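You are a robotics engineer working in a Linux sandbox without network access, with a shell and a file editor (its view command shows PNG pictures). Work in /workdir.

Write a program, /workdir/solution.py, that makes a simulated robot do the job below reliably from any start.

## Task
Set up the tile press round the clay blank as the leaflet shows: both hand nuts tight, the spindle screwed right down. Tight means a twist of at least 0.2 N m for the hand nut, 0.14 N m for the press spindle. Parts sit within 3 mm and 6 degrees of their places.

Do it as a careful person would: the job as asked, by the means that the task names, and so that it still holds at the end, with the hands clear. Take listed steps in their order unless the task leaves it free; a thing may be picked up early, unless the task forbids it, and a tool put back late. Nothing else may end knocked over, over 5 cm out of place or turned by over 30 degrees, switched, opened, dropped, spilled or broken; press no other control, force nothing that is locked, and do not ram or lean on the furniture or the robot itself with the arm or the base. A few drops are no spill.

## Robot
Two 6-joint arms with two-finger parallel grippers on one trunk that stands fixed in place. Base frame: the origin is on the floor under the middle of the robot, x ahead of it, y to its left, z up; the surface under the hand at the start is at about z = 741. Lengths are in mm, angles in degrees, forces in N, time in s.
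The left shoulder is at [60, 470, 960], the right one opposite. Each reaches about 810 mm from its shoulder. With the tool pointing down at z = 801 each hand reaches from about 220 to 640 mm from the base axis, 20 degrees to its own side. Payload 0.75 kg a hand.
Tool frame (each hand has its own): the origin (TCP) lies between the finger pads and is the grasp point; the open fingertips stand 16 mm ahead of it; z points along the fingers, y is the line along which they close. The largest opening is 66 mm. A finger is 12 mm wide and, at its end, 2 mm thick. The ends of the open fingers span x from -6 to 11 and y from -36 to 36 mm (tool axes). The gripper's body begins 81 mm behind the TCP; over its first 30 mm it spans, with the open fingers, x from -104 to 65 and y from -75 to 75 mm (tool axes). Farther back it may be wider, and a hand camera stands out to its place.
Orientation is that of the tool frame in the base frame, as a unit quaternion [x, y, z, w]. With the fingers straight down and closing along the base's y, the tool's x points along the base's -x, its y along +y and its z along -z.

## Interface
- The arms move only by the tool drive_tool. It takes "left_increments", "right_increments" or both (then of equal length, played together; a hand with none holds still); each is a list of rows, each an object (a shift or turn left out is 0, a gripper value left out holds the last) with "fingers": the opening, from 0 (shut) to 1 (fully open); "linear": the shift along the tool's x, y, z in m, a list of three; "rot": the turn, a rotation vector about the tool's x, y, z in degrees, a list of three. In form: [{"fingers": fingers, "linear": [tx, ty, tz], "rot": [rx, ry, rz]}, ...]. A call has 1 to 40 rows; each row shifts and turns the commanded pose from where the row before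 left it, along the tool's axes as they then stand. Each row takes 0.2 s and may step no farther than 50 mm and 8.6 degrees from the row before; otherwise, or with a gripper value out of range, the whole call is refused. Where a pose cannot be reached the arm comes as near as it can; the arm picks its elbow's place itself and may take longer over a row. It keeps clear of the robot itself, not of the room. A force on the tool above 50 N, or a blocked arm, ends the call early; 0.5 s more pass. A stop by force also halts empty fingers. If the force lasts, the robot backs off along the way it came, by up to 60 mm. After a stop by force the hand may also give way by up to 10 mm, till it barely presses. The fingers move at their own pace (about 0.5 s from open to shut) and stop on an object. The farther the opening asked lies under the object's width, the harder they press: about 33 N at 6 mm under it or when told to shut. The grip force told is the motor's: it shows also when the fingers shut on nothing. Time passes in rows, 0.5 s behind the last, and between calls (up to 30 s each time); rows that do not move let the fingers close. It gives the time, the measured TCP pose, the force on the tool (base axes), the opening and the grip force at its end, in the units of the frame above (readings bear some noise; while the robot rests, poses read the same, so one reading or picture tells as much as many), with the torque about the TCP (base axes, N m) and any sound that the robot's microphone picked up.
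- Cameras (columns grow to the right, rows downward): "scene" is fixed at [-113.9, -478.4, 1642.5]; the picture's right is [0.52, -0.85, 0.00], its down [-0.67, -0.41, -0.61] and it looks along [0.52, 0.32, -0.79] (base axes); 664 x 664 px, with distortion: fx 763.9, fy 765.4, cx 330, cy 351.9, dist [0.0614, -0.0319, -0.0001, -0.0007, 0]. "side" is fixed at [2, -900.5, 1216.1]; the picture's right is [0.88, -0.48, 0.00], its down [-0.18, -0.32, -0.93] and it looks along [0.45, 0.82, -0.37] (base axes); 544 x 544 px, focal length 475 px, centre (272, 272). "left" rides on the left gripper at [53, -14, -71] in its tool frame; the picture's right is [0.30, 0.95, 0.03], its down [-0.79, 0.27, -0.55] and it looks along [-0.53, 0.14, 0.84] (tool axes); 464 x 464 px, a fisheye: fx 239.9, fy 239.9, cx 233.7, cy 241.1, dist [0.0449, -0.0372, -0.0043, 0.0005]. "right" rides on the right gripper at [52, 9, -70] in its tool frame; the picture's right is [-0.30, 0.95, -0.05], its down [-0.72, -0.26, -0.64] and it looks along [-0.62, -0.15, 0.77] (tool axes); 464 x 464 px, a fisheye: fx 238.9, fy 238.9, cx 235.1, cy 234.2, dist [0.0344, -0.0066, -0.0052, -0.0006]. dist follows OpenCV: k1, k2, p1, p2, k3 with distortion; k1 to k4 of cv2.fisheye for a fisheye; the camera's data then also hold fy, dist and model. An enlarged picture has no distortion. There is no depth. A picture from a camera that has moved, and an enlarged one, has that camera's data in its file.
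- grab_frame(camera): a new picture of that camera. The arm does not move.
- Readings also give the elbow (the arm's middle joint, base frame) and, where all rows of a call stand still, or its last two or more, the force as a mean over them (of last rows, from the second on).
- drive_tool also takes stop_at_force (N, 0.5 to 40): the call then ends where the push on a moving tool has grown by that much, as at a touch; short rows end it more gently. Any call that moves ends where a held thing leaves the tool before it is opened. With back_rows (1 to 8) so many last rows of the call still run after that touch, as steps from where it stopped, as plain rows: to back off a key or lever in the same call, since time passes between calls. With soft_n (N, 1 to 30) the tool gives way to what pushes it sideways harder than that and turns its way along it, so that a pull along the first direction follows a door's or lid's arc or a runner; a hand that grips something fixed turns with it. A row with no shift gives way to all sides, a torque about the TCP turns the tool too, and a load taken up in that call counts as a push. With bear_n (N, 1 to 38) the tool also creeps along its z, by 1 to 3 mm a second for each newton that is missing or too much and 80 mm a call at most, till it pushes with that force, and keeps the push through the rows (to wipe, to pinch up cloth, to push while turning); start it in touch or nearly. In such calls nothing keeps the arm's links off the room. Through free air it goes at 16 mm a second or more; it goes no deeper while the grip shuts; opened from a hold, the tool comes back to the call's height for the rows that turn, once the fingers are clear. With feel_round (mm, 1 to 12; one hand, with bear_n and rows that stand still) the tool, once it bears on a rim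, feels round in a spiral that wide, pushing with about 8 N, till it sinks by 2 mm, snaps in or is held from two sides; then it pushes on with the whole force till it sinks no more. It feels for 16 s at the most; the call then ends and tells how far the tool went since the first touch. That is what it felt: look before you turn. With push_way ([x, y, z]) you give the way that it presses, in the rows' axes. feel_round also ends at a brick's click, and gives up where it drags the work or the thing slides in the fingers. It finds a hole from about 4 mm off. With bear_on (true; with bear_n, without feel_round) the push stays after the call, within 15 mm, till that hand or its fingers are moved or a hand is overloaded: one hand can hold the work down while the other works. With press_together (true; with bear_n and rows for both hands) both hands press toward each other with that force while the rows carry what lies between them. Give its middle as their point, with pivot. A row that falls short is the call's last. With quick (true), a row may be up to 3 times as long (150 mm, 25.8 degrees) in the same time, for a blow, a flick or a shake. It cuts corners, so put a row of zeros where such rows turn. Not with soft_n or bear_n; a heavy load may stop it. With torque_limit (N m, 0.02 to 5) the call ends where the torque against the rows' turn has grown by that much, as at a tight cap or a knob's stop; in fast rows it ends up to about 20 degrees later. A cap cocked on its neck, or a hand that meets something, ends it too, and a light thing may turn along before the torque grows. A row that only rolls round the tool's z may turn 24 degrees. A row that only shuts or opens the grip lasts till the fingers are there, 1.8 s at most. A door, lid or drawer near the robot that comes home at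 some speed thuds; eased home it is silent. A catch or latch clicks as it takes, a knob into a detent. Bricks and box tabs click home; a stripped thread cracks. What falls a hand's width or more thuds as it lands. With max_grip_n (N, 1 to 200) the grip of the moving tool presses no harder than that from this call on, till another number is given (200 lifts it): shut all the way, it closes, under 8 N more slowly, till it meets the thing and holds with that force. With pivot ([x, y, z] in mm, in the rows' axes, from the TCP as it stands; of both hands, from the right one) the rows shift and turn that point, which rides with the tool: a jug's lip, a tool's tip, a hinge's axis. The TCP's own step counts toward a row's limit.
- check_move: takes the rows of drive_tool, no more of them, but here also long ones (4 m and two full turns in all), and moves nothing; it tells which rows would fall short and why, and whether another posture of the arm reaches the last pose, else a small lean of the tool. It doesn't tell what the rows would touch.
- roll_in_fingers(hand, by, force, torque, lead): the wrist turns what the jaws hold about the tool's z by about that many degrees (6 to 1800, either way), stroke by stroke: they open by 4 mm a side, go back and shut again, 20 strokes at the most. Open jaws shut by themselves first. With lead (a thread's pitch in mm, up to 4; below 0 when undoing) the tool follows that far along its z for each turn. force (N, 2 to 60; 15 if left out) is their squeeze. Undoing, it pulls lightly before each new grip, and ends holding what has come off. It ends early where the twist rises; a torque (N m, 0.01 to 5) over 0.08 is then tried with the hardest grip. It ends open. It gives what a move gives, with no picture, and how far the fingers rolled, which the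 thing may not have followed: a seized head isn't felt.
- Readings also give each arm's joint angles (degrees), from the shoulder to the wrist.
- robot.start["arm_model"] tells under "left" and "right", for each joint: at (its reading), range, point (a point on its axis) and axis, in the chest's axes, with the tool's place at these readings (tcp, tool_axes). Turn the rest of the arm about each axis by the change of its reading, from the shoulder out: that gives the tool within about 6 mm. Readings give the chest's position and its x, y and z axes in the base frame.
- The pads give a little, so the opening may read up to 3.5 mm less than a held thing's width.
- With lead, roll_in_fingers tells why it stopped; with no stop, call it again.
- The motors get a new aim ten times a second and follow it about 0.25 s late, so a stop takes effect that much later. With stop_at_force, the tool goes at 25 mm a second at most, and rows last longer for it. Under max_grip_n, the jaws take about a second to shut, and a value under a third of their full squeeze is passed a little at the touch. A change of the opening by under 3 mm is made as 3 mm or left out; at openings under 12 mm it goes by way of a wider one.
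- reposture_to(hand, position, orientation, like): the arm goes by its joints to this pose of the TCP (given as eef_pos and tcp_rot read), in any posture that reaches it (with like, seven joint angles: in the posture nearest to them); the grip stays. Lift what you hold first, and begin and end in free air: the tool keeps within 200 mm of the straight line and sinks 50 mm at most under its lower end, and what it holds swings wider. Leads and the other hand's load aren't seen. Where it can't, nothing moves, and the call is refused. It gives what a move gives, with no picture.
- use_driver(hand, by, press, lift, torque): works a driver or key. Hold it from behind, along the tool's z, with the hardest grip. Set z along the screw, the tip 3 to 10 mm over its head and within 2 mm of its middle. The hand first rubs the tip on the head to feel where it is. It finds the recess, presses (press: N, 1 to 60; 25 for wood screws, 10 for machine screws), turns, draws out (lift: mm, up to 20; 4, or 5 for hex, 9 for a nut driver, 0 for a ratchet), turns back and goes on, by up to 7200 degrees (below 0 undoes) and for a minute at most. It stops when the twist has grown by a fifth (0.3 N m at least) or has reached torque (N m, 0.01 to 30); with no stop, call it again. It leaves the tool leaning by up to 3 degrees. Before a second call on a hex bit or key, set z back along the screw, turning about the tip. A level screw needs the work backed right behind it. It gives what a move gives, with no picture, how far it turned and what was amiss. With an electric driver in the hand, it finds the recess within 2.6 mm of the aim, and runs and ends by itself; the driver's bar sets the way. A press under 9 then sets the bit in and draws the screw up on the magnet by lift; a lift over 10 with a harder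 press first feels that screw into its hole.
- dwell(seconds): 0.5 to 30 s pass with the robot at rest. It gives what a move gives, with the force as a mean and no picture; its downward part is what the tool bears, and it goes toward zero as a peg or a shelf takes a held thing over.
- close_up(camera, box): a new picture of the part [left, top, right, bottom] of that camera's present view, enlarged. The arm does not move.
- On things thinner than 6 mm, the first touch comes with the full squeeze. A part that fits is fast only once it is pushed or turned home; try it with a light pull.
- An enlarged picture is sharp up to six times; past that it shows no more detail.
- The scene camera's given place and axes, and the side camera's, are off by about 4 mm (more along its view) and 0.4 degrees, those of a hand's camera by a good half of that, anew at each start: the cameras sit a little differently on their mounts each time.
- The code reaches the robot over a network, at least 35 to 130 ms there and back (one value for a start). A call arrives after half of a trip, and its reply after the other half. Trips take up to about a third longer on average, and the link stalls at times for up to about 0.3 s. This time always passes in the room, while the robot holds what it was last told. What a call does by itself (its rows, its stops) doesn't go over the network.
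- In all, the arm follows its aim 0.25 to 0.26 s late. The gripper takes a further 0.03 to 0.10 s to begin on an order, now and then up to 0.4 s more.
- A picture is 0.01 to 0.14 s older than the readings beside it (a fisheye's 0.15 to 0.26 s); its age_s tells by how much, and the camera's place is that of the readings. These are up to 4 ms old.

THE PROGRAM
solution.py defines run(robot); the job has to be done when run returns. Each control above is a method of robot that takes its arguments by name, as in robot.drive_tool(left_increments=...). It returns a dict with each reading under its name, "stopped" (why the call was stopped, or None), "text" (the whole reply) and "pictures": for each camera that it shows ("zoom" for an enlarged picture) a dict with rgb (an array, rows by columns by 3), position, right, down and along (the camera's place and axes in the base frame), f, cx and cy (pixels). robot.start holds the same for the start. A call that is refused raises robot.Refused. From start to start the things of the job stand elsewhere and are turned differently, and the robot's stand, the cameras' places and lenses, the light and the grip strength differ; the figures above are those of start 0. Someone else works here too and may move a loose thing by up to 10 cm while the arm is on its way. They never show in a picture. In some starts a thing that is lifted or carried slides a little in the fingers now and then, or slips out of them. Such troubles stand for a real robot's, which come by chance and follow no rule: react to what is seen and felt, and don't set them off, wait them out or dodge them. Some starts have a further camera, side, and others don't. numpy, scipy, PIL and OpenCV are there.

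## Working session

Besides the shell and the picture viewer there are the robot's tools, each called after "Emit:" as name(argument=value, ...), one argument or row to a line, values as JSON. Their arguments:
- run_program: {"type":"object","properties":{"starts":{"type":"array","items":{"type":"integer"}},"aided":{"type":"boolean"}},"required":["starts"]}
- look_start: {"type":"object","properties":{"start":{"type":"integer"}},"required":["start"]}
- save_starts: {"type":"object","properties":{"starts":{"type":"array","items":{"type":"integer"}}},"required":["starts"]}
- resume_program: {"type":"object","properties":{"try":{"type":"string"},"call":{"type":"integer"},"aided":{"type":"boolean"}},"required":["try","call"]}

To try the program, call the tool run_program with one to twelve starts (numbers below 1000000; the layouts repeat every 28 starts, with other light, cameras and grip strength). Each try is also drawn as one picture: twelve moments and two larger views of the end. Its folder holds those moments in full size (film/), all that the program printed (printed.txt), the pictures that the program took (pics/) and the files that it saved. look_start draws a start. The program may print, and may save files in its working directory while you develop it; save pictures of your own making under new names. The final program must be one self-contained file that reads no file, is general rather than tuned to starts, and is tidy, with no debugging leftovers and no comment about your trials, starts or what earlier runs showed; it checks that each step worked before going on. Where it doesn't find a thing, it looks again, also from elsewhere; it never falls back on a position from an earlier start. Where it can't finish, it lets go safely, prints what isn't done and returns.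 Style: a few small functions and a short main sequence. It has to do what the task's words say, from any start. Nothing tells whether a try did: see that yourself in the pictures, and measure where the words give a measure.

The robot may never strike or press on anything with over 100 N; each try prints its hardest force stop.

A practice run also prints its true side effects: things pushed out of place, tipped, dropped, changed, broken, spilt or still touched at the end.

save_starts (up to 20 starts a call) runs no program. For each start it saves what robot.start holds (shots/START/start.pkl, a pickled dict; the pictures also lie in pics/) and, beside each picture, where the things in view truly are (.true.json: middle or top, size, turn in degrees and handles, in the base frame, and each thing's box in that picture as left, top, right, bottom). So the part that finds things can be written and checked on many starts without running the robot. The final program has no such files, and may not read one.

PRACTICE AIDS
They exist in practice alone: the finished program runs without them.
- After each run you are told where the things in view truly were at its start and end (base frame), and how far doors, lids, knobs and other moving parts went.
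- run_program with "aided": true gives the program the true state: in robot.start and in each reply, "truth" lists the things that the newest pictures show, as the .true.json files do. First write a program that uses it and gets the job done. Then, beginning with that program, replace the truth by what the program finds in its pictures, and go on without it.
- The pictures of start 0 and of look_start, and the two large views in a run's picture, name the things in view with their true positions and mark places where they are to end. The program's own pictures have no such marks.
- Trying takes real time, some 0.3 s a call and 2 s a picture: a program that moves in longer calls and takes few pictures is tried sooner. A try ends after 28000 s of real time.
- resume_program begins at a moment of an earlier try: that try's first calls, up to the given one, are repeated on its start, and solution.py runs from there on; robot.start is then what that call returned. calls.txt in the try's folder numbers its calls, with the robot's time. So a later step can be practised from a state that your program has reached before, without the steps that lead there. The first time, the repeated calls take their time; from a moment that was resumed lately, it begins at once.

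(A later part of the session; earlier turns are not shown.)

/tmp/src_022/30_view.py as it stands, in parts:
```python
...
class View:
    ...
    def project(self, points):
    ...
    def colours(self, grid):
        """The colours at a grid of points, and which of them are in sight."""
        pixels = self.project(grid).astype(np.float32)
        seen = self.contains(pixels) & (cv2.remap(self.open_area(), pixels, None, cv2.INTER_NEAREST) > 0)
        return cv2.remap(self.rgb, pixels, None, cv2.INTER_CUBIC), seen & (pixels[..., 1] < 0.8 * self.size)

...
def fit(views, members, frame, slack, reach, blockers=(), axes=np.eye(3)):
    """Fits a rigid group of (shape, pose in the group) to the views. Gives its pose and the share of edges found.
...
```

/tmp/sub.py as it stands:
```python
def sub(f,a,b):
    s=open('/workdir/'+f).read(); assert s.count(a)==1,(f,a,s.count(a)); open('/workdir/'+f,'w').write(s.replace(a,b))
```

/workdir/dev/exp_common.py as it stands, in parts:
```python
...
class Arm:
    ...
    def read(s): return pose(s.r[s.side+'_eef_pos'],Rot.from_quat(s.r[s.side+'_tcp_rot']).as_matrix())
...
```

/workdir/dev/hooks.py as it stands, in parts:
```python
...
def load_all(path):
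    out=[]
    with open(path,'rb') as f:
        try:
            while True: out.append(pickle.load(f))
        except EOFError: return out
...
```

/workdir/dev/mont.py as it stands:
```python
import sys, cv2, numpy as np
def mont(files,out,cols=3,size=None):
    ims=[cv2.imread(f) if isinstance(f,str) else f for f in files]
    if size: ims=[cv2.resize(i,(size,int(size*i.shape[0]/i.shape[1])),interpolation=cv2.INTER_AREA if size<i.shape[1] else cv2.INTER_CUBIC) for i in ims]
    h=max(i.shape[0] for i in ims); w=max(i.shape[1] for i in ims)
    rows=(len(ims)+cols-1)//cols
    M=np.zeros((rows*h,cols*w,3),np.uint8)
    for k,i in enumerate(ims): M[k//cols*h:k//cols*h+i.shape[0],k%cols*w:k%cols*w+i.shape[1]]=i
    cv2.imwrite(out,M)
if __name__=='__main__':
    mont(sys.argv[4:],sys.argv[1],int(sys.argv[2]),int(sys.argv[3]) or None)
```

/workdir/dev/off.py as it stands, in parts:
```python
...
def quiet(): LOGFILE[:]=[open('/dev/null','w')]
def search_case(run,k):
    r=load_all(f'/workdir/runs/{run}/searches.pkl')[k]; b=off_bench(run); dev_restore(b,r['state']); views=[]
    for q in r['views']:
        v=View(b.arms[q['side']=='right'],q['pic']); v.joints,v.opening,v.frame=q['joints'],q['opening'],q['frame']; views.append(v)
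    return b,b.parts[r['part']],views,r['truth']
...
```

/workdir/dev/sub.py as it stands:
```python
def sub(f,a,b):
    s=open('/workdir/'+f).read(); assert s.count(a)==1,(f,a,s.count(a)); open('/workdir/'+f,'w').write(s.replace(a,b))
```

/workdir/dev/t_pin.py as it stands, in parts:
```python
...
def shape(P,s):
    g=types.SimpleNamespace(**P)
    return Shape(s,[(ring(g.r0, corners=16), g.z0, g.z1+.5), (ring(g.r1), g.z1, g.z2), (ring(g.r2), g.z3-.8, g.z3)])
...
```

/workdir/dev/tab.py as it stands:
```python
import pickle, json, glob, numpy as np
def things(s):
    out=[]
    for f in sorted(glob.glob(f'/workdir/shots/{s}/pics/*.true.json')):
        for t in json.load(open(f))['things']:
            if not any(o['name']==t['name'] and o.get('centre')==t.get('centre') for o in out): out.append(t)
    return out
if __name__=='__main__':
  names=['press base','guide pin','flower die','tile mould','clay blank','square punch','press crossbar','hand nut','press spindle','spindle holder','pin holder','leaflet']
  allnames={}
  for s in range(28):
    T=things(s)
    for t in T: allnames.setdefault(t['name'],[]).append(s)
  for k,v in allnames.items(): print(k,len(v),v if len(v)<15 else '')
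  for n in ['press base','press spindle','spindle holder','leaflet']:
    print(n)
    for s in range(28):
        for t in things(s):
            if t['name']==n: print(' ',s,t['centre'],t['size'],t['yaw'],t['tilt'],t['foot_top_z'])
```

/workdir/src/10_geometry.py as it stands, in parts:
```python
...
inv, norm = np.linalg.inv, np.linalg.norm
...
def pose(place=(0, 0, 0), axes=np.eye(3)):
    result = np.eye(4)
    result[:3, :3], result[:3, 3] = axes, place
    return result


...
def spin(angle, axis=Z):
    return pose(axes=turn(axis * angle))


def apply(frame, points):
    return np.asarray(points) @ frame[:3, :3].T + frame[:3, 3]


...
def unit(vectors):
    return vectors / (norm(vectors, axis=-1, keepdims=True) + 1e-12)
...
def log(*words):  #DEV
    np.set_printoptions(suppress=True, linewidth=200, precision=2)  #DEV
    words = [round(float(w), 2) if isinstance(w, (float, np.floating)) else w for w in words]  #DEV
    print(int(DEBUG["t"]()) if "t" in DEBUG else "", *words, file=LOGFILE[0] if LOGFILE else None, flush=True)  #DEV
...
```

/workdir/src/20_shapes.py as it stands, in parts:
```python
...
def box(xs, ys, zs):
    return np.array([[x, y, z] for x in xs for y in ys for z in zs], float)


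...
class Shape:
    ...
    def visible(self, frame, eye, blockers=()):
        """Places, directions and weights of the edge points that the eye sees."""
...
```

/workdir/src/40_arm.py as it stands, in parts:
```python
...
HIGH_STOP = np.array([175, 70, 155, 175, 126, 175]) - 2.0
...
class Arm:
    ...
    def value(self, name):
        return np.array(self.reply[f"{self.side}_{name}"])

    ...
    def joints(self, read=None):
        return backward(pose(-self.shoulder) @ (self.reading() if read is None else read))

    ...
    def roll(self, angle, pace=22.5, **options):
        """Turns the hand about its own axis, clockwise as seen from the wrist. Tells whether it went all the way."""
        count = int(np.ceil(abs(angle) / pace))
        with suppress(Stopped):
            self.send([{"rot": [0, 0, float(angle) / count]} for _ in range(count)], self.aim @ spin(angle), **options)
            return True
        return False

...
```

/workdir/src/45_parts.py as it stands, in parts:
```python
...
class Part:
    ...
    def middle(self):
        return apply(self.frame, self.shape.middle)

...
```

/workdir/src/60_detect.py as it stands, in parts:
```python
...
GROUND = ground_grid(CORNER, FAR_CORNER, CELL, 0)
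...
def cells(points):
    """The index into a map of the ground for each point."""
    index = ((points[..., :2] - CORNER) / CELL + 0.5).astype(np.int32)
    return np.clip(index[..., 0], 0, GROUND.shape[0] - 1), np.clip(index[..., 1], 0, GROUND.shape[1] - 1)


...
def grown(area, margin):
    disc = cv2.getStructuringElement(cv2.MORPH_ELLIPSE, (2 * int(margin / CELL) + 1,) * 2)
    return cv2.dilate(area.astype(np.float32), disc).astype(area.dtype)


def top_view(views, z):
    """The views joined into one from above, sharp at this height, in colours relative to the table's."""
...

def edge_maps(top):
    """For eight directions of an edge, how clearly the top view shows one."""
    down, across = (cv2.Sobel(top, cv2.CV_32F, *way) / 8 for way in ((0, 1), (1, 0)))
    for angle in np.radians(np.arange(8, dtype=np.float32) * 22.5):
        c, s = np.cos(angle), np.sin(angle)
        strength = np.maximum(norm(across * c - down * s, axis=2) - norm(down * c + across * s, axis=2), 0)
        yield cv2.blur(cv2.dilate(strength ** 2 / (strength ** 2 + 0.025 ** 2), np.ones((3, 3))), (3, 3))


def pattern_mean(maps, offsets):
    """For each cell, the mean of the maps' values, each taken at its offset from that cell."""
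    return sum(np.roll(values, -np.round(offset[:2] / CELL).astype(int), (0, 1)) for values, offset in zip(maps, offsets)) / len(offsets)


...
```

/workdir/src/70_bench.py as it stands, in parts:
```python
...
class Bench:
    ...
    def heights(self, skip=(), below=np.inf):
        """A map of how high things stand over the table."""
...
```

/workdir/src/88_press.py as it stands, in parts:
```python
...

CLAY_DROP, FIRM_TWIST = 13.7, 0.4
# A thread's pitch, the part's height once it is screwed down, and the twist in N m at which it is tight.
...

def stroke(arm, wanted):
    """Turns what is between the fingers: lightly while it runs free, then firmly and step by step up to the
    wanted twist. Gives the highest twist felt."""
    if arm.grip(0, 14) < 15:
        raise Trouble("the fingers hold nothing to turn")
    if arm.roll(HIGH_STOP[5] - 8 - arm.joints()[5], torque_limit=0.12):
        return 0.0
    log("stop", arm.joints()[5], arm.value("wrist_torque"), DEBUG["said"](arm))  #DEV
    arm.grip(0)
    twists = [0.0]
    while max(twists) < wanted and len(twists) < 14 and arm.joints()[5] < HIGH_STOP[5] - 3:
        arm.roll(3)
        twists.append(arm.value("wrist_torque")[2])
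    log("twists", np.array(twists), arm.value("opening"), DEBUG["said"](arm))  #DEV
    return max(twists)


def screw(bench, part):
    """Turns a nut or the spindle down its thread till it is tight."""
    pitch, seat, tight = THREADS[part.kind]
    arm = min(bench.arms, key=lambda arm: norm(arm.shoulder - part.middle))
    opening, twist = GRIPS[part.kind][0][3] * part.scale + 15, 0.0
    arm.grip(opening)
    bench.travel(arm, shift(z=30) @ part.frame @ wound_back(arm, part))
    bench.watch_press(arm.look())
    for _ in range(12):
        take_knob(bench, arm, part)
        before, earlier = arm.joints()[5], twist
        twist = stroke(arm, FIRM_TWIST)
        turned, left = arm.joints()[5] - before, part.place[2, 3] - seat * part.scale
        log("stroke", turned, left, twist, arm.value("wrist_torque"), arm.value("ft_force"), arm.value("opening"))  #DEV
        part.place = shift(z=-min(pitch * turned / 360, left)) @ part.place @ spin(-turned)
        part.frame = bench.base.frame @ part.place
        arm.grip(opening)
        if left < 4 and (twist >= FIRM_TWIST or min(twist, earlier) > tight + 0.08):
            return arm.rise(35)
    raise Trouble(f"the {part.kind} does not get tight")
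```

View /tmp/m.png

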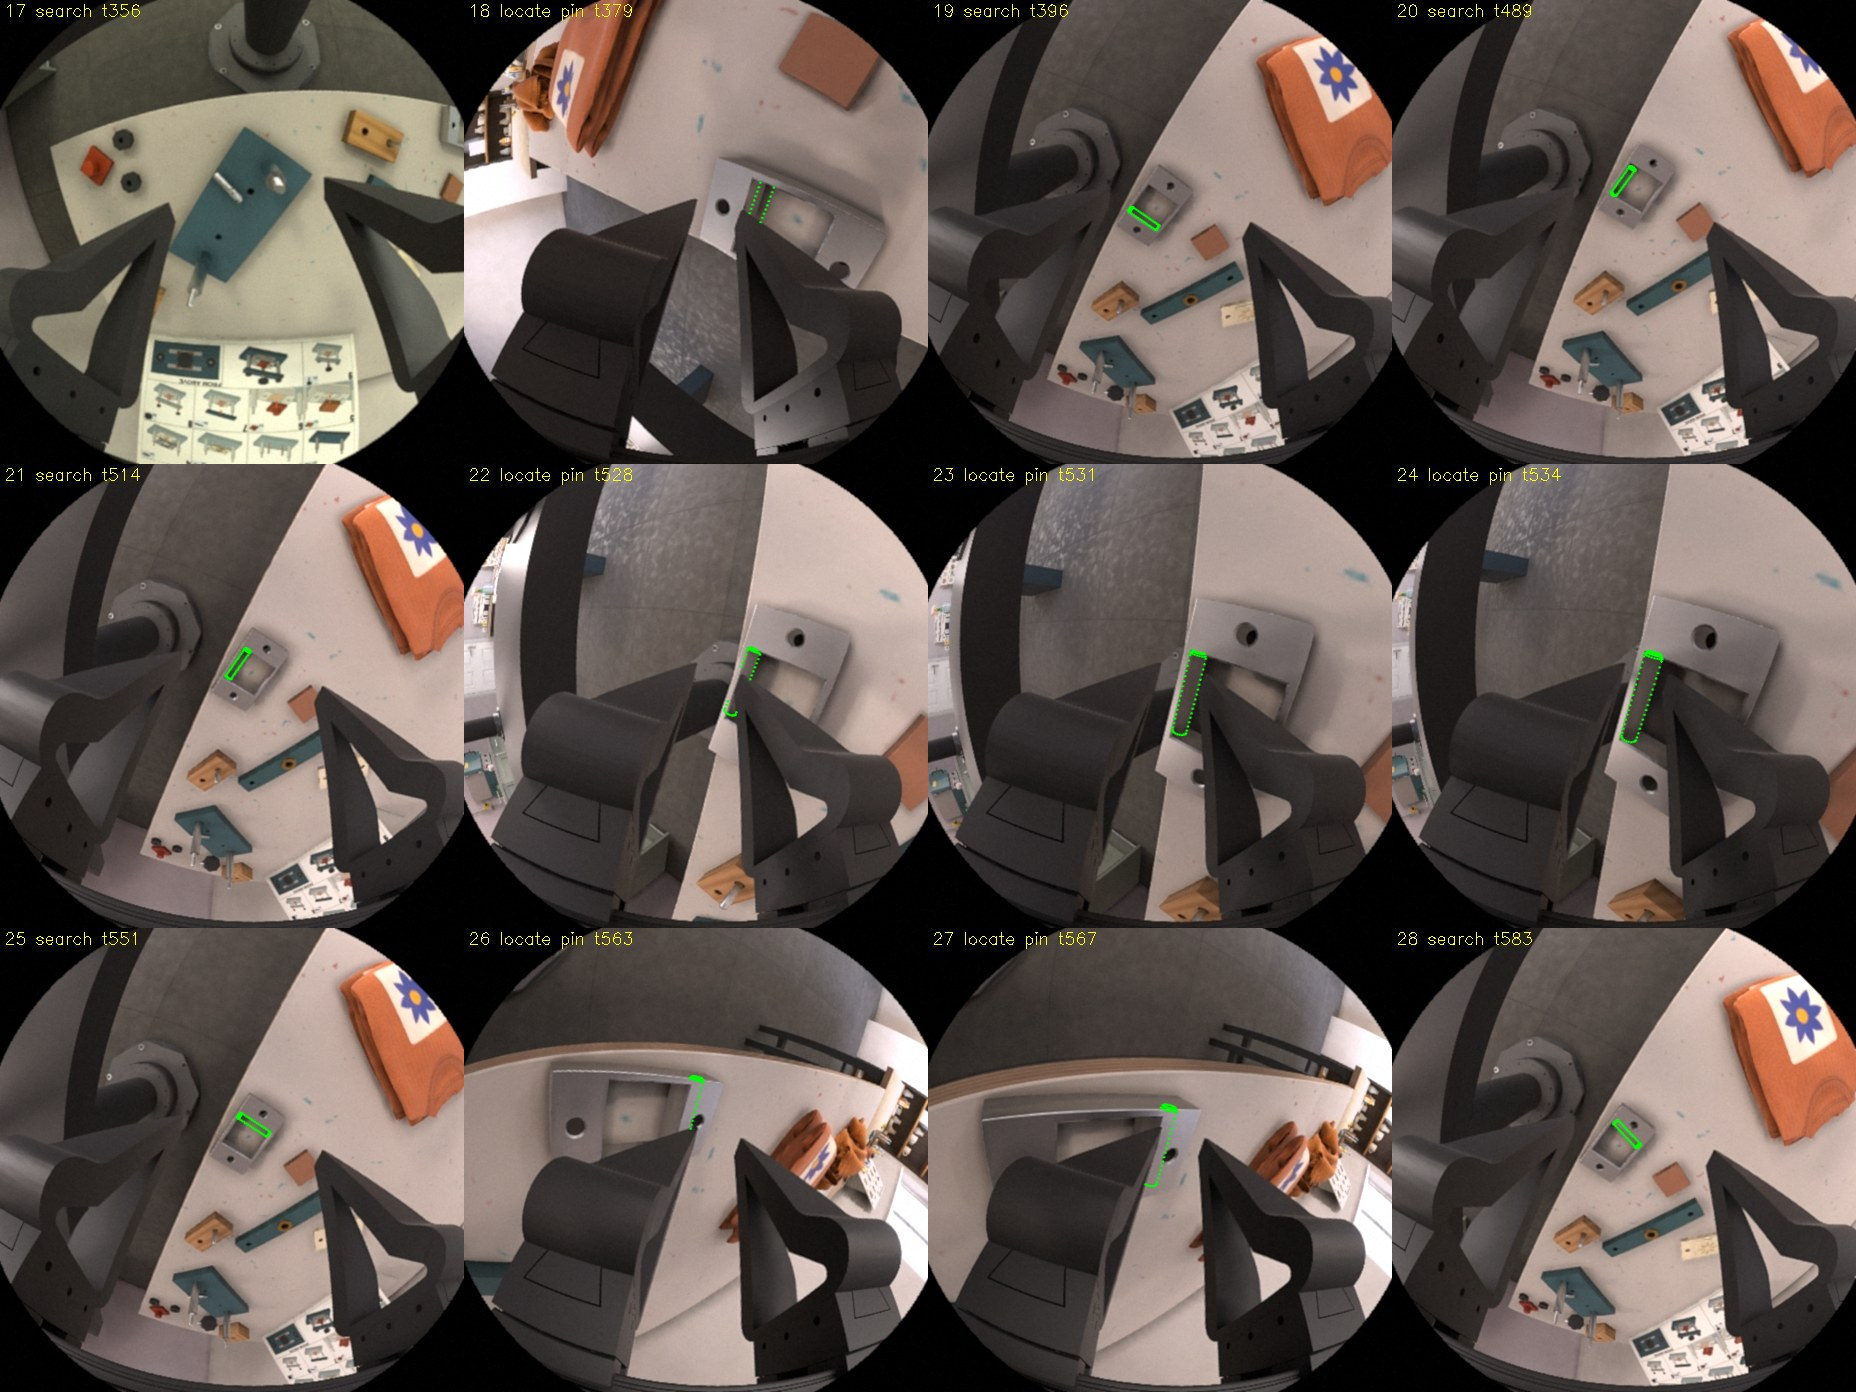

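```bash
cd /workdir && python3 - <<'E'
exec(open('dev/sub.py').read())
f='src/88_press.py'
sub(f,'''def stroke(arm, wanted):
    """Turns what is between the fingers: lightly while it runs free, then firmly and step by step up to the
    wanted twist. Gives the highest twist felt."""
''','''def stroke(arm):
    """Turns what is between the fingers: lightly while it runs free, then firmly and step by step, till the twist is
    full or falls off as the fingers slip. Gives the highest twist felt."""
''')
sub(f,'''    while max(twists) < wanted and len(twists) < 14 and arm.joints()[5] < HIGH_STOP[5] - 3:
        arm.roll(3)
        twists.append(arm.value("wrist_torque")[2])
''','''    while max(twists) < FULL_TWIST and len(twists) < 12 and arm.joints()[5] < HIGH_STOP[5] - 3:
        arm.roll(3)
        twists.append(arm.value("wrist_torque")[2])
        if max(twists) - twists[-1] > np.clip(AMPLE_TWIST - max(twists), 0, 0.1):
            break
''')
sub(f,"stroke(arm, FIRM_TWIST)","stroke(arm)")
sub(f,"(twist >= FIRM_TWIST or min(twist, earlier) > tight + 0.08)","(twist > AMPLE_TWIST or min(twist, earlier) > tight + 0.07)")
sub(f,"CLAY_DROP, FIRM_TWIST = 13.7, 0.4","CLAY_DROP, AMPLE_TWIST, FULL_TWIST = 13.7, 0.34, 0.4")
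E
cat dev/off.py dev/t_pinsearch.py dev/x_drop.py; ls runs/*/searches.pkl | tr '\n' ' '
```

```text
import sys,glob,pickle,time,types,os
sys.path.insert(0,'/workdir/dev')
from mont import mont
from tab import things
for f in sorted(glob.glob('/workdir/src/*.py')): exec(compile(open(f).read(),f,'exec'))
np.set_printoptions(suppress=True,precision=2,linewidth=200)
SV=[1,4,5,7,9,14,18,26]
def load_survey(s,path=None):
    d=pickle.load(open(path or f'/workdir/runs/010_start{s}/survey.pkl','rb'))
    rob=types.SimpleNamespace(start=d['start']); arms={k:Arm(rob,k) for k in('left','right')}; views=[]
    for r in d['views']:
        a=arms[r['side']]; v=View(a,r['pic']); v.joints,v.opening=r['joints'],r['opening']; v.frame=a.tool(v.joints)@a.mount; views.append(v)
    return list(arms.values()),views,d['start']
def draw(view,members,frame,img=None,col=(0,255,0),k=2,blockers=()):
    if img is None: img=cv2.resize(view.rgb[...,::-1],None,fx=k,fy=k,interpolation=cv2.INTER_CUBIC)
    for sh,loc in members:
        _,px,_,_=view.outline(sh,frame@loc,blockers)
        for p in px: cv2.circle(img,tuple(int(v) for v in ((p+.5)*k-.5)*16),14,col,-1,cv2.LINE_AA,4)
    return img
def calibrated(s,path=None):
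    arms,views,st=load_survey(s,path); c=f'/tmp/cal_{(path or str(s)).replace("/","_")}.pkl'
    wide=[v for v in views if v.fisheye is not None]
    if not os.path.exists(c):
        for a in arms: calibrate_camera([v for v in views if v.arm is a and v.fisheye is None][0])
        for v in wide: v.frame=v.arm.tool(v.joints)@v.arm.mount
        tz=calibrate_arms(arms,wide); pickle.dump(([(a.trim,a.bracket) for a in arms],tz,np.median(abs(DEBUG['miss']))),open(c,'wb'))
    cal,tz,DEBUG['med']=pickle.load(open(c,'rb'))
    for a,(t,b) in zip(arms,cal): a.trim,a.bracket=t,b
    for v in wide: v.frame=v.arm.tool(v.joints)@v.arm.mount
    return arms,wide,st,tz
ALLSV=sorted(glob.glob('/workdir/runs/*/survey.pkl'))
def startof(p): return int(p.split('start')[1].split('/')[0])
exec(open('/workdir/dev/hooks.py').read())
def show_trace(run,t0,t1):
    T=load_all(f'/workdir/runs/{run}/trace.pkl'); f=lambda v:' '.join(f'{x:5.2f}' for x in v)
    for a,b in zip(T,T[1:]):
        if t0<=b['t']<=t1: print(f"{b['t']:.0f}",[w for w in b['who'] if w not in('follow','line')][-1][:6].ljust(6),b['rows'],'dcmd',f((b['cmd']-a['cmd'])[:5]),'| lag',f((b['read']-b['cmd'])[:5]),'| dtip',' '.join(f'{x:4.1f}' for x in b['tip']-a['tip']))
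def off_bench(run):
    rob=types.SimpleNamespace(start=pickle.load(open(f'/workdir/runs/{run}/survey.pkl','rb'))['start']); return Bench(rob)
def snap_view(bench,rec):
    dev_restore(bench,rec['state']); r=rec['view']; a=bench.arms[r['side']=='right']
    v=View(a,dict(r['pic'],rgb=cv2.imdecode(r['pic']['rgb'],1))); v.joints,v.opening,v.frame=r['joints'],r['opening'],r['frame']; return v
def snaps(run): return load_all(f'/workdir/runs/{run}/snaps.pkl')
def quiet(): LOGFILE[:]=[open('/dev/null','w')]
def search_case(run,k):
    r=load_all(f'/workdir/runs/{run}/searches.pkl')[k]; b=off_bench(run); dev_restore(b,r['state']); views=[]
    for q in r['views']:
        v=View(b.arms[q['side']=='right'],q['pic']); v.joints,v.opening,v.frame=q['joints'],q['opening'],q['frame']; views.append(v)
    return b,b.parts[r['part']],views,r['truth']
def survey_views(run):
    b=off_bench(run); dev_restore(b,mark(run,'survey')); views=[]
    for r in pickle.load(open(f'/workdir/runs/{run}/survey.pkl','rb'))['views']:
        a=b.arms[r['side']=='right']; v=View(a,r['pic']); v.joints,v.opening=r['joints'],r['opening']; v.frame=a.tool(v.joints)@a.mount; views.append(v)
    return b,views
exec(open('/workdir/dev/off.py').read()); quiet()
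for s in (22,27,14,4,50,55):
    run=f'024_start{s}'; S=load_all(f'/workdir/runs/{run}/searches.pkl')
    k=[i for i,q in enumerate(S) if q['state']['parts'][q['part']][0]=='pin'][0]
    b,p,views,truth=search_case(run,k); T=[t for t in truth if t['name']=='guide pin' and t['tilt']>45]
    h=b.all('pin holder')[0]; p.nests={'taken from':h.frame@pose(b.scale*PINS_IN_HOLDER[0]),'seat':b.base.frame@shift(-38*b.scale,0,7)}
    DEBUG['cand']=[]; f,sc=b.seek(p,views,170)
    print(s,[t['centre'] for t in T],apply(f,p.shape.middle),round(sc,2),sorted([(round(c[2],2),round(float(c[3]),2),int(norm(apply(c[1],p.shape.middle)-apply(f,p.shape.middle)))) for c in DEBUG['cand']],key=lambda c:-c[0]*min(1,2*c[1]))[:6].__repr__().replace('np.float64',''))
    o=b.all('pin')[1]
    print('    nests',[round(float(fit(facing(views,n[:3,3]),p.alone,n,(1,1,2,1,1,10),3,b.solids([p,o]))[1]),2) if facing(views,n[:3,3]) else None for n in [*p.nests.values(),o.frame]])
def run(robot):
    bench=Bench(robot); dev_begin(bench); DEBUG['search_truth']=1
    bench.survey(); dev_mark(bench,'survey'); rng=np.random.default_rng(int(bench.base.middle[0]*100))
    def drop(bench,part,h,over):
        goals=free_poses(bench,part,150,np.False_)
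        if part.kind=='pin': goals=[g for g in goals if tilt(g)<1]
        arm,g=fetch(bench,part,goals,grasp_costs(bench,part,goals))
        fr=goals[g]
        if over:
            c=[p for p in bench.parts if p is not part and p.kind in('base','crossbar','die','mould','pin holder') and norm((p.middle-arm.shoulder)[:2])<600]
            if c:
                o=c[rng.integers(len(c))]; q=apply(o.frame,[rng.uniform(-30,30),rng.choice([-1,1])*rng.uniform(.4,1.2)*o.shape.points[:,1].max(),0]); fr=pose((q-apply(fr,part.shape.middle))*[1,1,0])@fr; log('OVER',o.kind)
        bench.travel(arm,shift(z=h)@fr@inv(arm.hold))
        part.frame=arm.tool()@arm.hold; arm.load=None; op=(float(arm.value('opening'))+6)/66
        if over: arm.grip(op*66)
        else:
            d=unit(np.array([420,0,0])-arm.tool()[:3,3]*[1,1,0])*36; l=(arm.aim[:3,:3].T@d/1000)
            arm.send([{'linear':(-l).tolist()}]*2+[{}]+[{'linear':l.tolist()}]+[{'linear':l.tolist(),'fingers':op}]*2,pose(d)@arm.aim)
        log('DROPPED',part.kind,h,over); robot.dwell(seconds=1); dev_truth(bench,arm,part.kind)
        empty_hand(bench,arm); bench.search(part); log('FOUND',part.middle,tilt(part.frame))
    for kind,i,h,over in (('nut',0,60,0),('nut',1,140,0),('punch',0,100,0),('clay',0,60,1),('pin',0,60,0),('nut',0,60,1),('crossbar',0,60,1)):
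        try:
            persist(drop,bench,bench.all(kind)[i],h,over)
            if kind=='pin': persist(assemble,bench,bench.all(kind)[i],*STEPS[0][1:])
        except Exception: log('EXC',traceback.format_exc()[-300:])
runs/024_start14/searches.pkl runs/024_start22/searches.pkl runs/024_start27/searches.pkl runs/024_start4/searches.pkl runs/024_start50/searches.pkl runs/024_start55/searches.pkl runs/025_start1/searches.pkl runs/025_start10/searches.pkl runs/025_start13/searches.pkl runs/025_start21/searches.pkl runs/025_start3/searches.pkl runs/025_start5/searches.pkl runs/025_start6/searches.pkl runs/025_start8/searches.pkl runs/026_start11/searches.pkl runs/026_start16/searches.pkl runs/026_start17/searches.pkl runs/026_start20/searches.pkl runs/026_start25/searches.pkl runs/027_start14/searches.pkl runs/027_start15/searches.pkl runs/027_start16/searches.pkl runs/027_start19/searches.pkl runs/027_start22/searches.pkl runs/027_start23/searches.pkl runs/027_start24/searches.pkl runs/027_start25/searches.pkl 
```

```bash
cd /workdir && grep -n "TWIST" src/88_press.py && cat > dev/t_pintop.py <<'E'
exec(open('/workdir/dev/off.py').read()); quiet()
ims=[]
for run in [f'024_start{s}' for s in (22,27,14,4,50,55)]+['027_start16']:
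    S=load_all(f'/workdir/runs/{run}/searches.pkl')
    k=[i for i,q in enumerate(S) if q['state']['parts'][q['part']][0]=='pin'][0]
    b,p,views,truth=search_case(run,k)
    top=top_view(views,b.table+(24 if '027' in run else 4))
    i,j=cells(p.middle); im=np.exp(top@inv(np.array([[1/3,1,0],[1/3,-1,1],[1/3,0,-1]])))*170
    im=np.pad(np.clip(im,0,255).astype(np.uint8),((90,90),(90,90),(0,0)))[i:i+180,j:j+180][::-1,::-1,::-1]
    ims.append(cv2.resize(im,(464,464),interpolation=cv2.INTER_CUBIC))
    print(run,p.middle,[t['centre'] for t in truth or [] if t['name']=='guide pin'])
ims.append(ims[0]*0)
cv2.imwrite('/tmp/m.png',np.vstack([np.hstack(ims[:4]),np.hstack(ims[4:])]))
E
python3 dev/t_pintop.py
```

```text
5:CLAY_DROP, AMPLE_TWIST, FULL_TWIST = 13.7, 0.34, 0.4
114:    while max(twists) < FULL_TWIST and len(twists) < 12 and arm.joints()[5] < HIGH_STOP[5] - 3:
117:        if max(twists) - twists[-1] > np.clip(AMPLE_TWIST - max(twists), 0, 0.1):
140:        if left < 4 and (twist > AMPLE_TWIST or min(twist, earlier) > tight + 0.07):
024_start22 [349.57  61.62 818.03] [[293.0, 313.0, 761.0], [343.0, 69.0, 738.0]]
024_start27 [394.05 240.61 828.96] [[323.0, 219.0, 776.0], [391.0, 272.0, 753.0]]
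024_start14 [290.18 221.46 823.63] [[288.0, 76.0, 765.0], [282.0, 228.0, 741.0]]
024_start4 [364.36 312.64 817.41] [[254.0, 240.0, 761.0], [340.0, 343.0, 739.0]]
024_start50 [397.17  76.46 816.59] []
024_start55 [319.16  75.42 829.66] [[323.0, 217.0, 776.0], [309.0, 74.0, 753.0]]
027_start16 [ 440.79 -162.71  808.97] []
```

View /tmp/m.png

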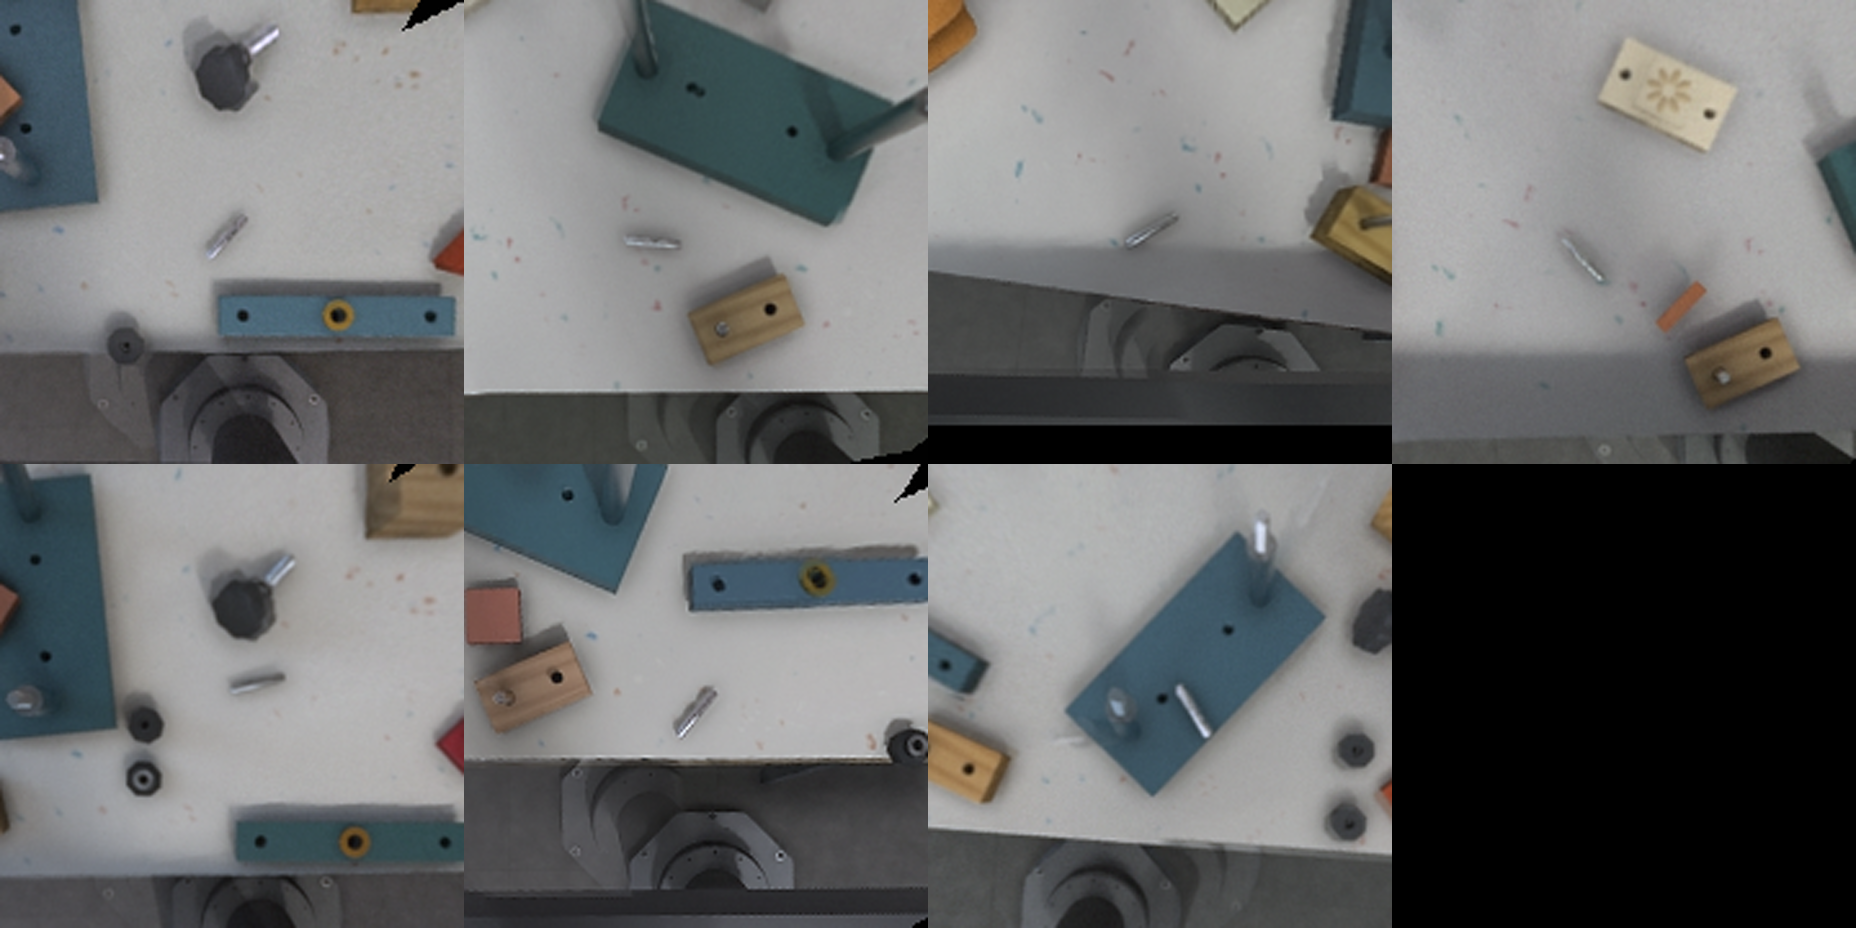

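```bash
cd /workdir && cat > src/65_pins.py <<'E'


# ---------------------------------------------------------------- finding a fallen pin
# A pin mirrors any colour. It is told by its streaks: parallel edges of its own length that no known part explains.

ALONG_A_PIN = [box((x - 4, x, x + 4), (-3, 0, 3), [0]) for x in (-13, 0, 13)]
BESIDE_A_PIN = [box((-35, -31, 31, 35), (-3, 0, 3), [0]), box(range(-16, 17, 8), (-15, 15), [0])]


def unexplained(view, known):
    """The pixels away from the edges of known parts and off their slim, shiny pieces."""
    mask = np.ones((view.size, view.size), np.uint8)
    for part in known:
        frame = fit([view], part.alone, part.frame, (2, 2, 1, 0.3, 0.3, 1), 4)[0]
        points, ways, _ = part.shape.visible(frame, view.eye)
        cv2.polylines(mask, np.int32(view.project(points[:, None] + ways[:, None] * [[-2], [2]]).round()), False, 0, 5)
        for piece in part.shape.pieces:
            if np.ptp(piece[:, 0]) < 20:
                cv2.fillConvexPoly(mask, cv2.convexHull(np.int32(view.project(apply(frame, piece)))), 0)
    return mask


def streaks(views, masks, z):
    """For eight directions, how clearly the views show edges at this height that their masks let pass."""
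    grid, total, weights = GROUND + Z * z, 0, 0.02
    for view, mask in zip(views, masks):
        rgb, seen = view.colours(grid)
        fresh = ~grown(~seen | (cv2.remap(mask, np.float32(view.project(grid)), None, cv2.INTER_NEAREST) == 0), 2)
        weight = np.float32(unit(view.eye - grid)[..., 2] ** 8 * grown(fresh, 2))
        total, weights = total + np.array(list(edge_maps(0.2 * np.log(rgb + np.float32(30)), fresh))) * weight, weights + weight
    return total / weights


def pin_proposals(part, views, known, surface, allowed):
    """The poses at which a pin seems to lie on this map of heights, each with the clearness of its streaks."""
    masks, angles = [unexplained(view, known) for view in views], np.arange(16) * 11.25
    scores, table = np.zeros((len(angles), *allowed.shape)), surface.min()
    for level in table + np.arange(0, 41, 10):
        edges, borne = streaks(views, masks, level + 4), (surface < level + 6) & (grown(surface, 22) > level - 6)
        for k, angle in enumerate(angles):
            lengthwise = (edges[k // 2] + edges[(k + 1) // 2 % 8]) / 2
            along, beside = ([pattern_mean(repeat(lengthwise), apply(spin(angle), points)) for points in pattern]
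                             for pattern in (ALONG_A_PIN, BESIDE_A_PIN))
            scores[k] = np.maximum(scores[k], (np.min(along, 0) - beside[0] - beside[1] / 2) * borne * allowed)
    for _ in range(5):
        k, *cell = np.unravel_index(scores.argmax(), scores.shape)
        yield pose(GROUND[tuple(cell)] + Z * table) @ spin(angles[k]) @ part.rests[0], scores.max()
        scores[:, norm(GROUND - GROUND[tuple(cell)], axis=2) < 20] = 0
E
python3 - <<'E'
exec(open('/workdir/dev/sub.py').read())
sub('src/60_detect.py','''def edge_maps(top):
    """For eight directions of an edge, how clearly the top view shows one."""''','''def edge_maps(top, valid=True):
    """For eight directions of an edge, how clearly the top view shows one where it is valid."""''')
sub('src/60_detect.py',"- norm(down * c + across * s, axis=2), 0)\n","- norm(down * c + across * s, axis=2), 0) * valid\n")
E
cat > dev/t_pin2.py <<'E'
exec(open('/workdir/dev/off.py').read()); quiet()
cases=[]
for run in sys.argv[1:]:
  for path in sorted(glob.glob(f'/workdir/runs/{run}*/searches.pkl')):
    S=load_all(path); run=path.split('/')[-2]
    ks=[i for i,q in enumerate(S) if q['state']['parts'][q['part']][0]=='pin']
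    cases+=[(run,k) for k in (ks[:2] if run<'028' else ks)]
for run,k in cases:
    b,p,views,truth=search_case(run,k); t=time.time()
    others=[o for o in b.parts if o is not p]
    surface=b.table-grown(-b.heights([p],45),2)
    R=list(pin_proposals(p,views,others,surface,b.area&(b.clutter==0)))
    print(run,k,len(views),f'{time.time()-t:.0f}s',p.middle.round(),[t['centre'] for t in truth or [] if t['name']=='guide pin' and t['tilt']>30],' | '.join(f'{s:.2f} {apply(f,p.shape.middle)[:2].round()}' for f,s in R[:4]))
E
python3 dev/t_pin2.py 024 027_start16
```

```text
024_start14 4 2 2s [290. 221. 824.] [[282.0, 228.0, 741.0]] 0.55 [286. 228.] | 0.43 [316. 108.] | 0.42 [262. 426.] | 0.41 [470. 372.]
024_start14 5 2 2s [217. 137. 758.] [[282.0, 228.0, 741.0]] 0.60 [288. 226.] | 0.43 [320. 100.] | 0.38 [306. -46.] | 0.35 [302. -24.]
024_start22 5 2 2s [350.  62. 818.] [[343.0, 69.0, 738.0]] 0.61 [ 286. -156.] | 0.50 [346.  64.] | 0.46 [312.  48.] | 0.46 [310. -64.]
024_start22 6 2 2s [477.  71. 740.] [[343.0, 69.0, 738.0]] 0.54 [348.  70.] | 0.47 [578. 214.] | 0.46 [ 362. -148.] | 0.46 [314. -60.]
024_start27 5 2 2s [394. 241. 829.] [[391.0, 272.0, 753.0]] 0.61 [384. 270.] | 0.48 [444.  34.] | 0.42 [340.  10.] | 0.40 [272.  34.]
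024_start27 6 2 2s [470.  88. 771.] [[391.0, 272.0, 753.0]] 0.65 [344.  -2.] | 0.63 [446.  34.] | 0.60 [386. 268.] | 0.52 [272.  34.]
024_start4 6 2 2s [364. 313. 817.] [[340.0, 343.0, 739.0]] 0.43 [342. 342.] | 0.42 [300. 230.] | 0.40 [308. 266.] | 0.35 [304. 514.]
024_start4 7 2 2s [259. 247. 772.] [[340.0, 343.0, 739.0]] 0.39 [300. 228.] | 0.38 [342. 344.] | 0.37 [266. -20.] | 0.35 [292. 502.]
024_start50 8 2 2s [397.  76. 817.] [] 0.70 [408.  54.] | 0.51 [ 394. -144.] | 0.48 [ 324. -152.] | 0.48 [464. 306.]
024_start50 9 2 2s [365. 390. 741.] [] 0.70 [366. 388.] | 0.42 [250. 576.] | 0.42 [452. 564.] | 0.40 [350. 660.]
024_start55 4 2 2s [319.  75. 830.] [[309.0, 74.0, 753.0]] 0.62 [306.  76.] | 0.52 [430.  68.] | 0.45 [ 298. -198.] | 0.44 [406. 230.]
024_start55 5 2 2s [407.  79. 753.] [[309.0, 74.0, 753.0]] 0.67 [310.  78.] | 0.51 [410. 234.] | 0.50 [428.   8.] | 0.47 [428.  60.]
027_start16 2 2 2s [ 441. -163.  809.] [] 0.87 [ 428. -188.] | 0.46 [334. -18.] | 0.43 [ 314. -294.] | 0.43 [340. 102.]
027_start16 3 16 11s [ 441. -163.  809.] [] 0.87 [ 428. -188.] | 0.51 [ 468. -474.] | 0.50 [ 496. -476.] | 0.49 [ 444. -472.]
```

```bash
cd /workdir && python3 - <<'E'
exec(open('/workdir/dev/sub.py').read())
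sub('src/60_detect.py','''def edge_maps(top, valid=True):
    """For eight directions of an edge, how clearly the top view shows one where it is valid."""''','''def edge_maps(top):
    """For eight directions of an edge, how clearly the top view shows one."""''')
sub('src/60_detect.py',"- norm(down * c + across * s, axis=2), 0) * valid\n","- norm(down * c + across * s, axis=2), 0)\n")
s=open('src/65_pins.py').read()
s=s[:s.index('def streaks')]+'''def streaks(views, masks, z, angles):
    """For each direction, how clearly the views show a thin light or dark line at this height, within their masks."""
    grid, total, weights = GROUND + Z * z, np.zeros((len(angles), *GROUND.shape[:2]), np.float32), 0.05
    for view, mask in zip(views, masks):
        rgb, seen = view.colours(grid)
        fresh = ~grown(~seen | (cv2.remap(mask, np.float32(view.project(grid)), None, cv2.INTER_NEAREST) == 0), 2)
        weight = np.float32(unit(view.eye - grid)[..., 2] ** 8 * grown(fresh, 2))
        down, across = np.gradient(np.log(rgb.mean(2, dtype=np.float32) + 30))
        for k, angle in enumerate(np.radians(angles, dtype=np.float32)):
            c, s = np.cos(angle), np.sin(angle)
            slope, askew = (across * c - down * s) * fresh, abs(down * c + across * s)
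            line = np.maximum(np.minimum(grown(slope - askew, 4), grown(-slope - askew, 4)), 0)
            total[k] += weight * line ** 2 / (line ** 2 + 0.08 ** 2)
        weights = weights + weight
    return total / weights


def pin_proposals(part, views, known, surface, allowed):
    """The poses at which a pin seems to lie on this map of heights, each with the clearness of its streaks."""
    masks, angles = [unexplained(view, known) for view in views], np.arange(0, 180, 10)
    scores, table = np.zeros((len(angles), *allowed.shape)), surface.min()
    for level in table + np.arange(0, 41, 10):
        borne = allowed & (surface < level + 6) & (grown(surface, 22) > level - 6)
        for k, lines in enumerate(streaks(views, masks, level + 4, angles)):
            along, beside = ([pattern_mean(repeat(lines), apply(spin(angles[k]), points)) for points in pattern]
                             for pattern in (ALONG_A_PIN, BESIDE_A_PIN))
            scores[k] = np.maximum(scores[k], (np.min(along, 0) - beside[0] - beside[1] / 2) * borne)
    for _ in range(5):
        k, *cell = np.unravel_index(scores.argmax(), scores.shape)
        yield pose(GROUND[tuple(cell)] + Z * table) @ spin(angles[k]) @ part.rests[0], scores.max()
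        scores[:, norm(GROUND - GROUND[tuple(cell)], axis=2) < 20] = 0
'''
open('src/65_pins.py','w').write(s)
E
python3 dev/t_pin2.py 024 027_start16
```

```text
024_start14 4 2 1s [290. 221. 824.] [[282.0, 228.0, 741.0]] 0.51 [290. 226.] | 0.29 [456. 368.] | 0.28 [388. 400.] | 0.27 [382. 472.]
024_start14 5 2 1s [217. 137. 758.] [[282.0, 228.0, 741.0]] 0.53 [286. 232.] | 0.13 [292. 212.] | 0.09 [338. 174.] | 0.09 [272.  66.]
024_start22 5 2 1s [350.  62. 818.] [[343.0, 69.0, 738.0]] 0.45 [344.  64.] | 0.12 [260.   6.] | 0.10 [258. 136.] | 0.09 [296. 274.]
024_start22 6 2 1s [477.  71. 740.] [[343.0, 69.0, 738.0]] 0.56 [344.  70.] | 0.17 [742.  86.] | 0.15 [548. -54.] | 0.15 [266. 136.]
024_start27 5 2 1s [394. 241. 829.] [[391.0, 272.0, 753.0]] 0.50 [386. 270.] | 0.12 [448.  28.] | 0.12 [316. 188.] | 0.08 [270. 294.]
024_start27 6 2 1s [470.  88. 771.] [[391.0, 272.0, 753.0]] 0.42 [388. 272.] | 0.19 [444.  32.] | 0.12 [760. 136.] | 0.11 [778. 184.]
024_start4 6 2 1s [364. 313. 817.] [[340.0, 343.0, 739.0]] 0.47 [336. 340.] | 0.39 [342. 506.] | 0.26 [312. 508.] | 0.21 [362. 514.]
024_start4 7 2 2s [259. 247. 772.] [[340.0, 343.0, 739.0]] 0.46 [342. 344.] | 0.10 [236. 556.] | 0.09 [242. 600.] | 0.09 [238. 578.]
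024_start50 8 2 1s [397.  76. 817.] [] 0.42 [408.  56.] | 0.13 [264.  36.] | 0.09 [260.  64.] | 0.08 [546. -54.]
024_start50 9 2 1s [365. 390. 741.] [] 0.70 [366. 388.] | 0.33 [398. 608.] | 0.30 [484. 586.] | 0.29 [390. 588.]
024_start55 4 2 1s [319.  75. 830.] [[309.0, 74.0, 753.0]] 0.59 [304.  78.] | 0.24 [ 292. -198.] | 0.18 [276. -42.] | 0.16 [274. 164.]
024_start55 5 2 1s [407.  79. 753.] [[309.0, 74.0, 753.0]] 0.61 [310.  76.] | 0.25 [ 278. -116.] | 0.25 [ 346. -198.] | 0.23 [276. -48.]
027_start16 2 2 1s [ 441. -163.  809.] [] 0.74 [ 428. -188.] | 0.09 [376.   0.] | 0.09 [ 576. -372.] | 0.08 [ 754. -212.]
027_start16 3 16 7s [ 441. -163.  809.] [] 0.72 [ 426. -188.] | 0.27 [514. 340.] | 0.23 [574. 310.] | 0.23 [534. 330.]
```

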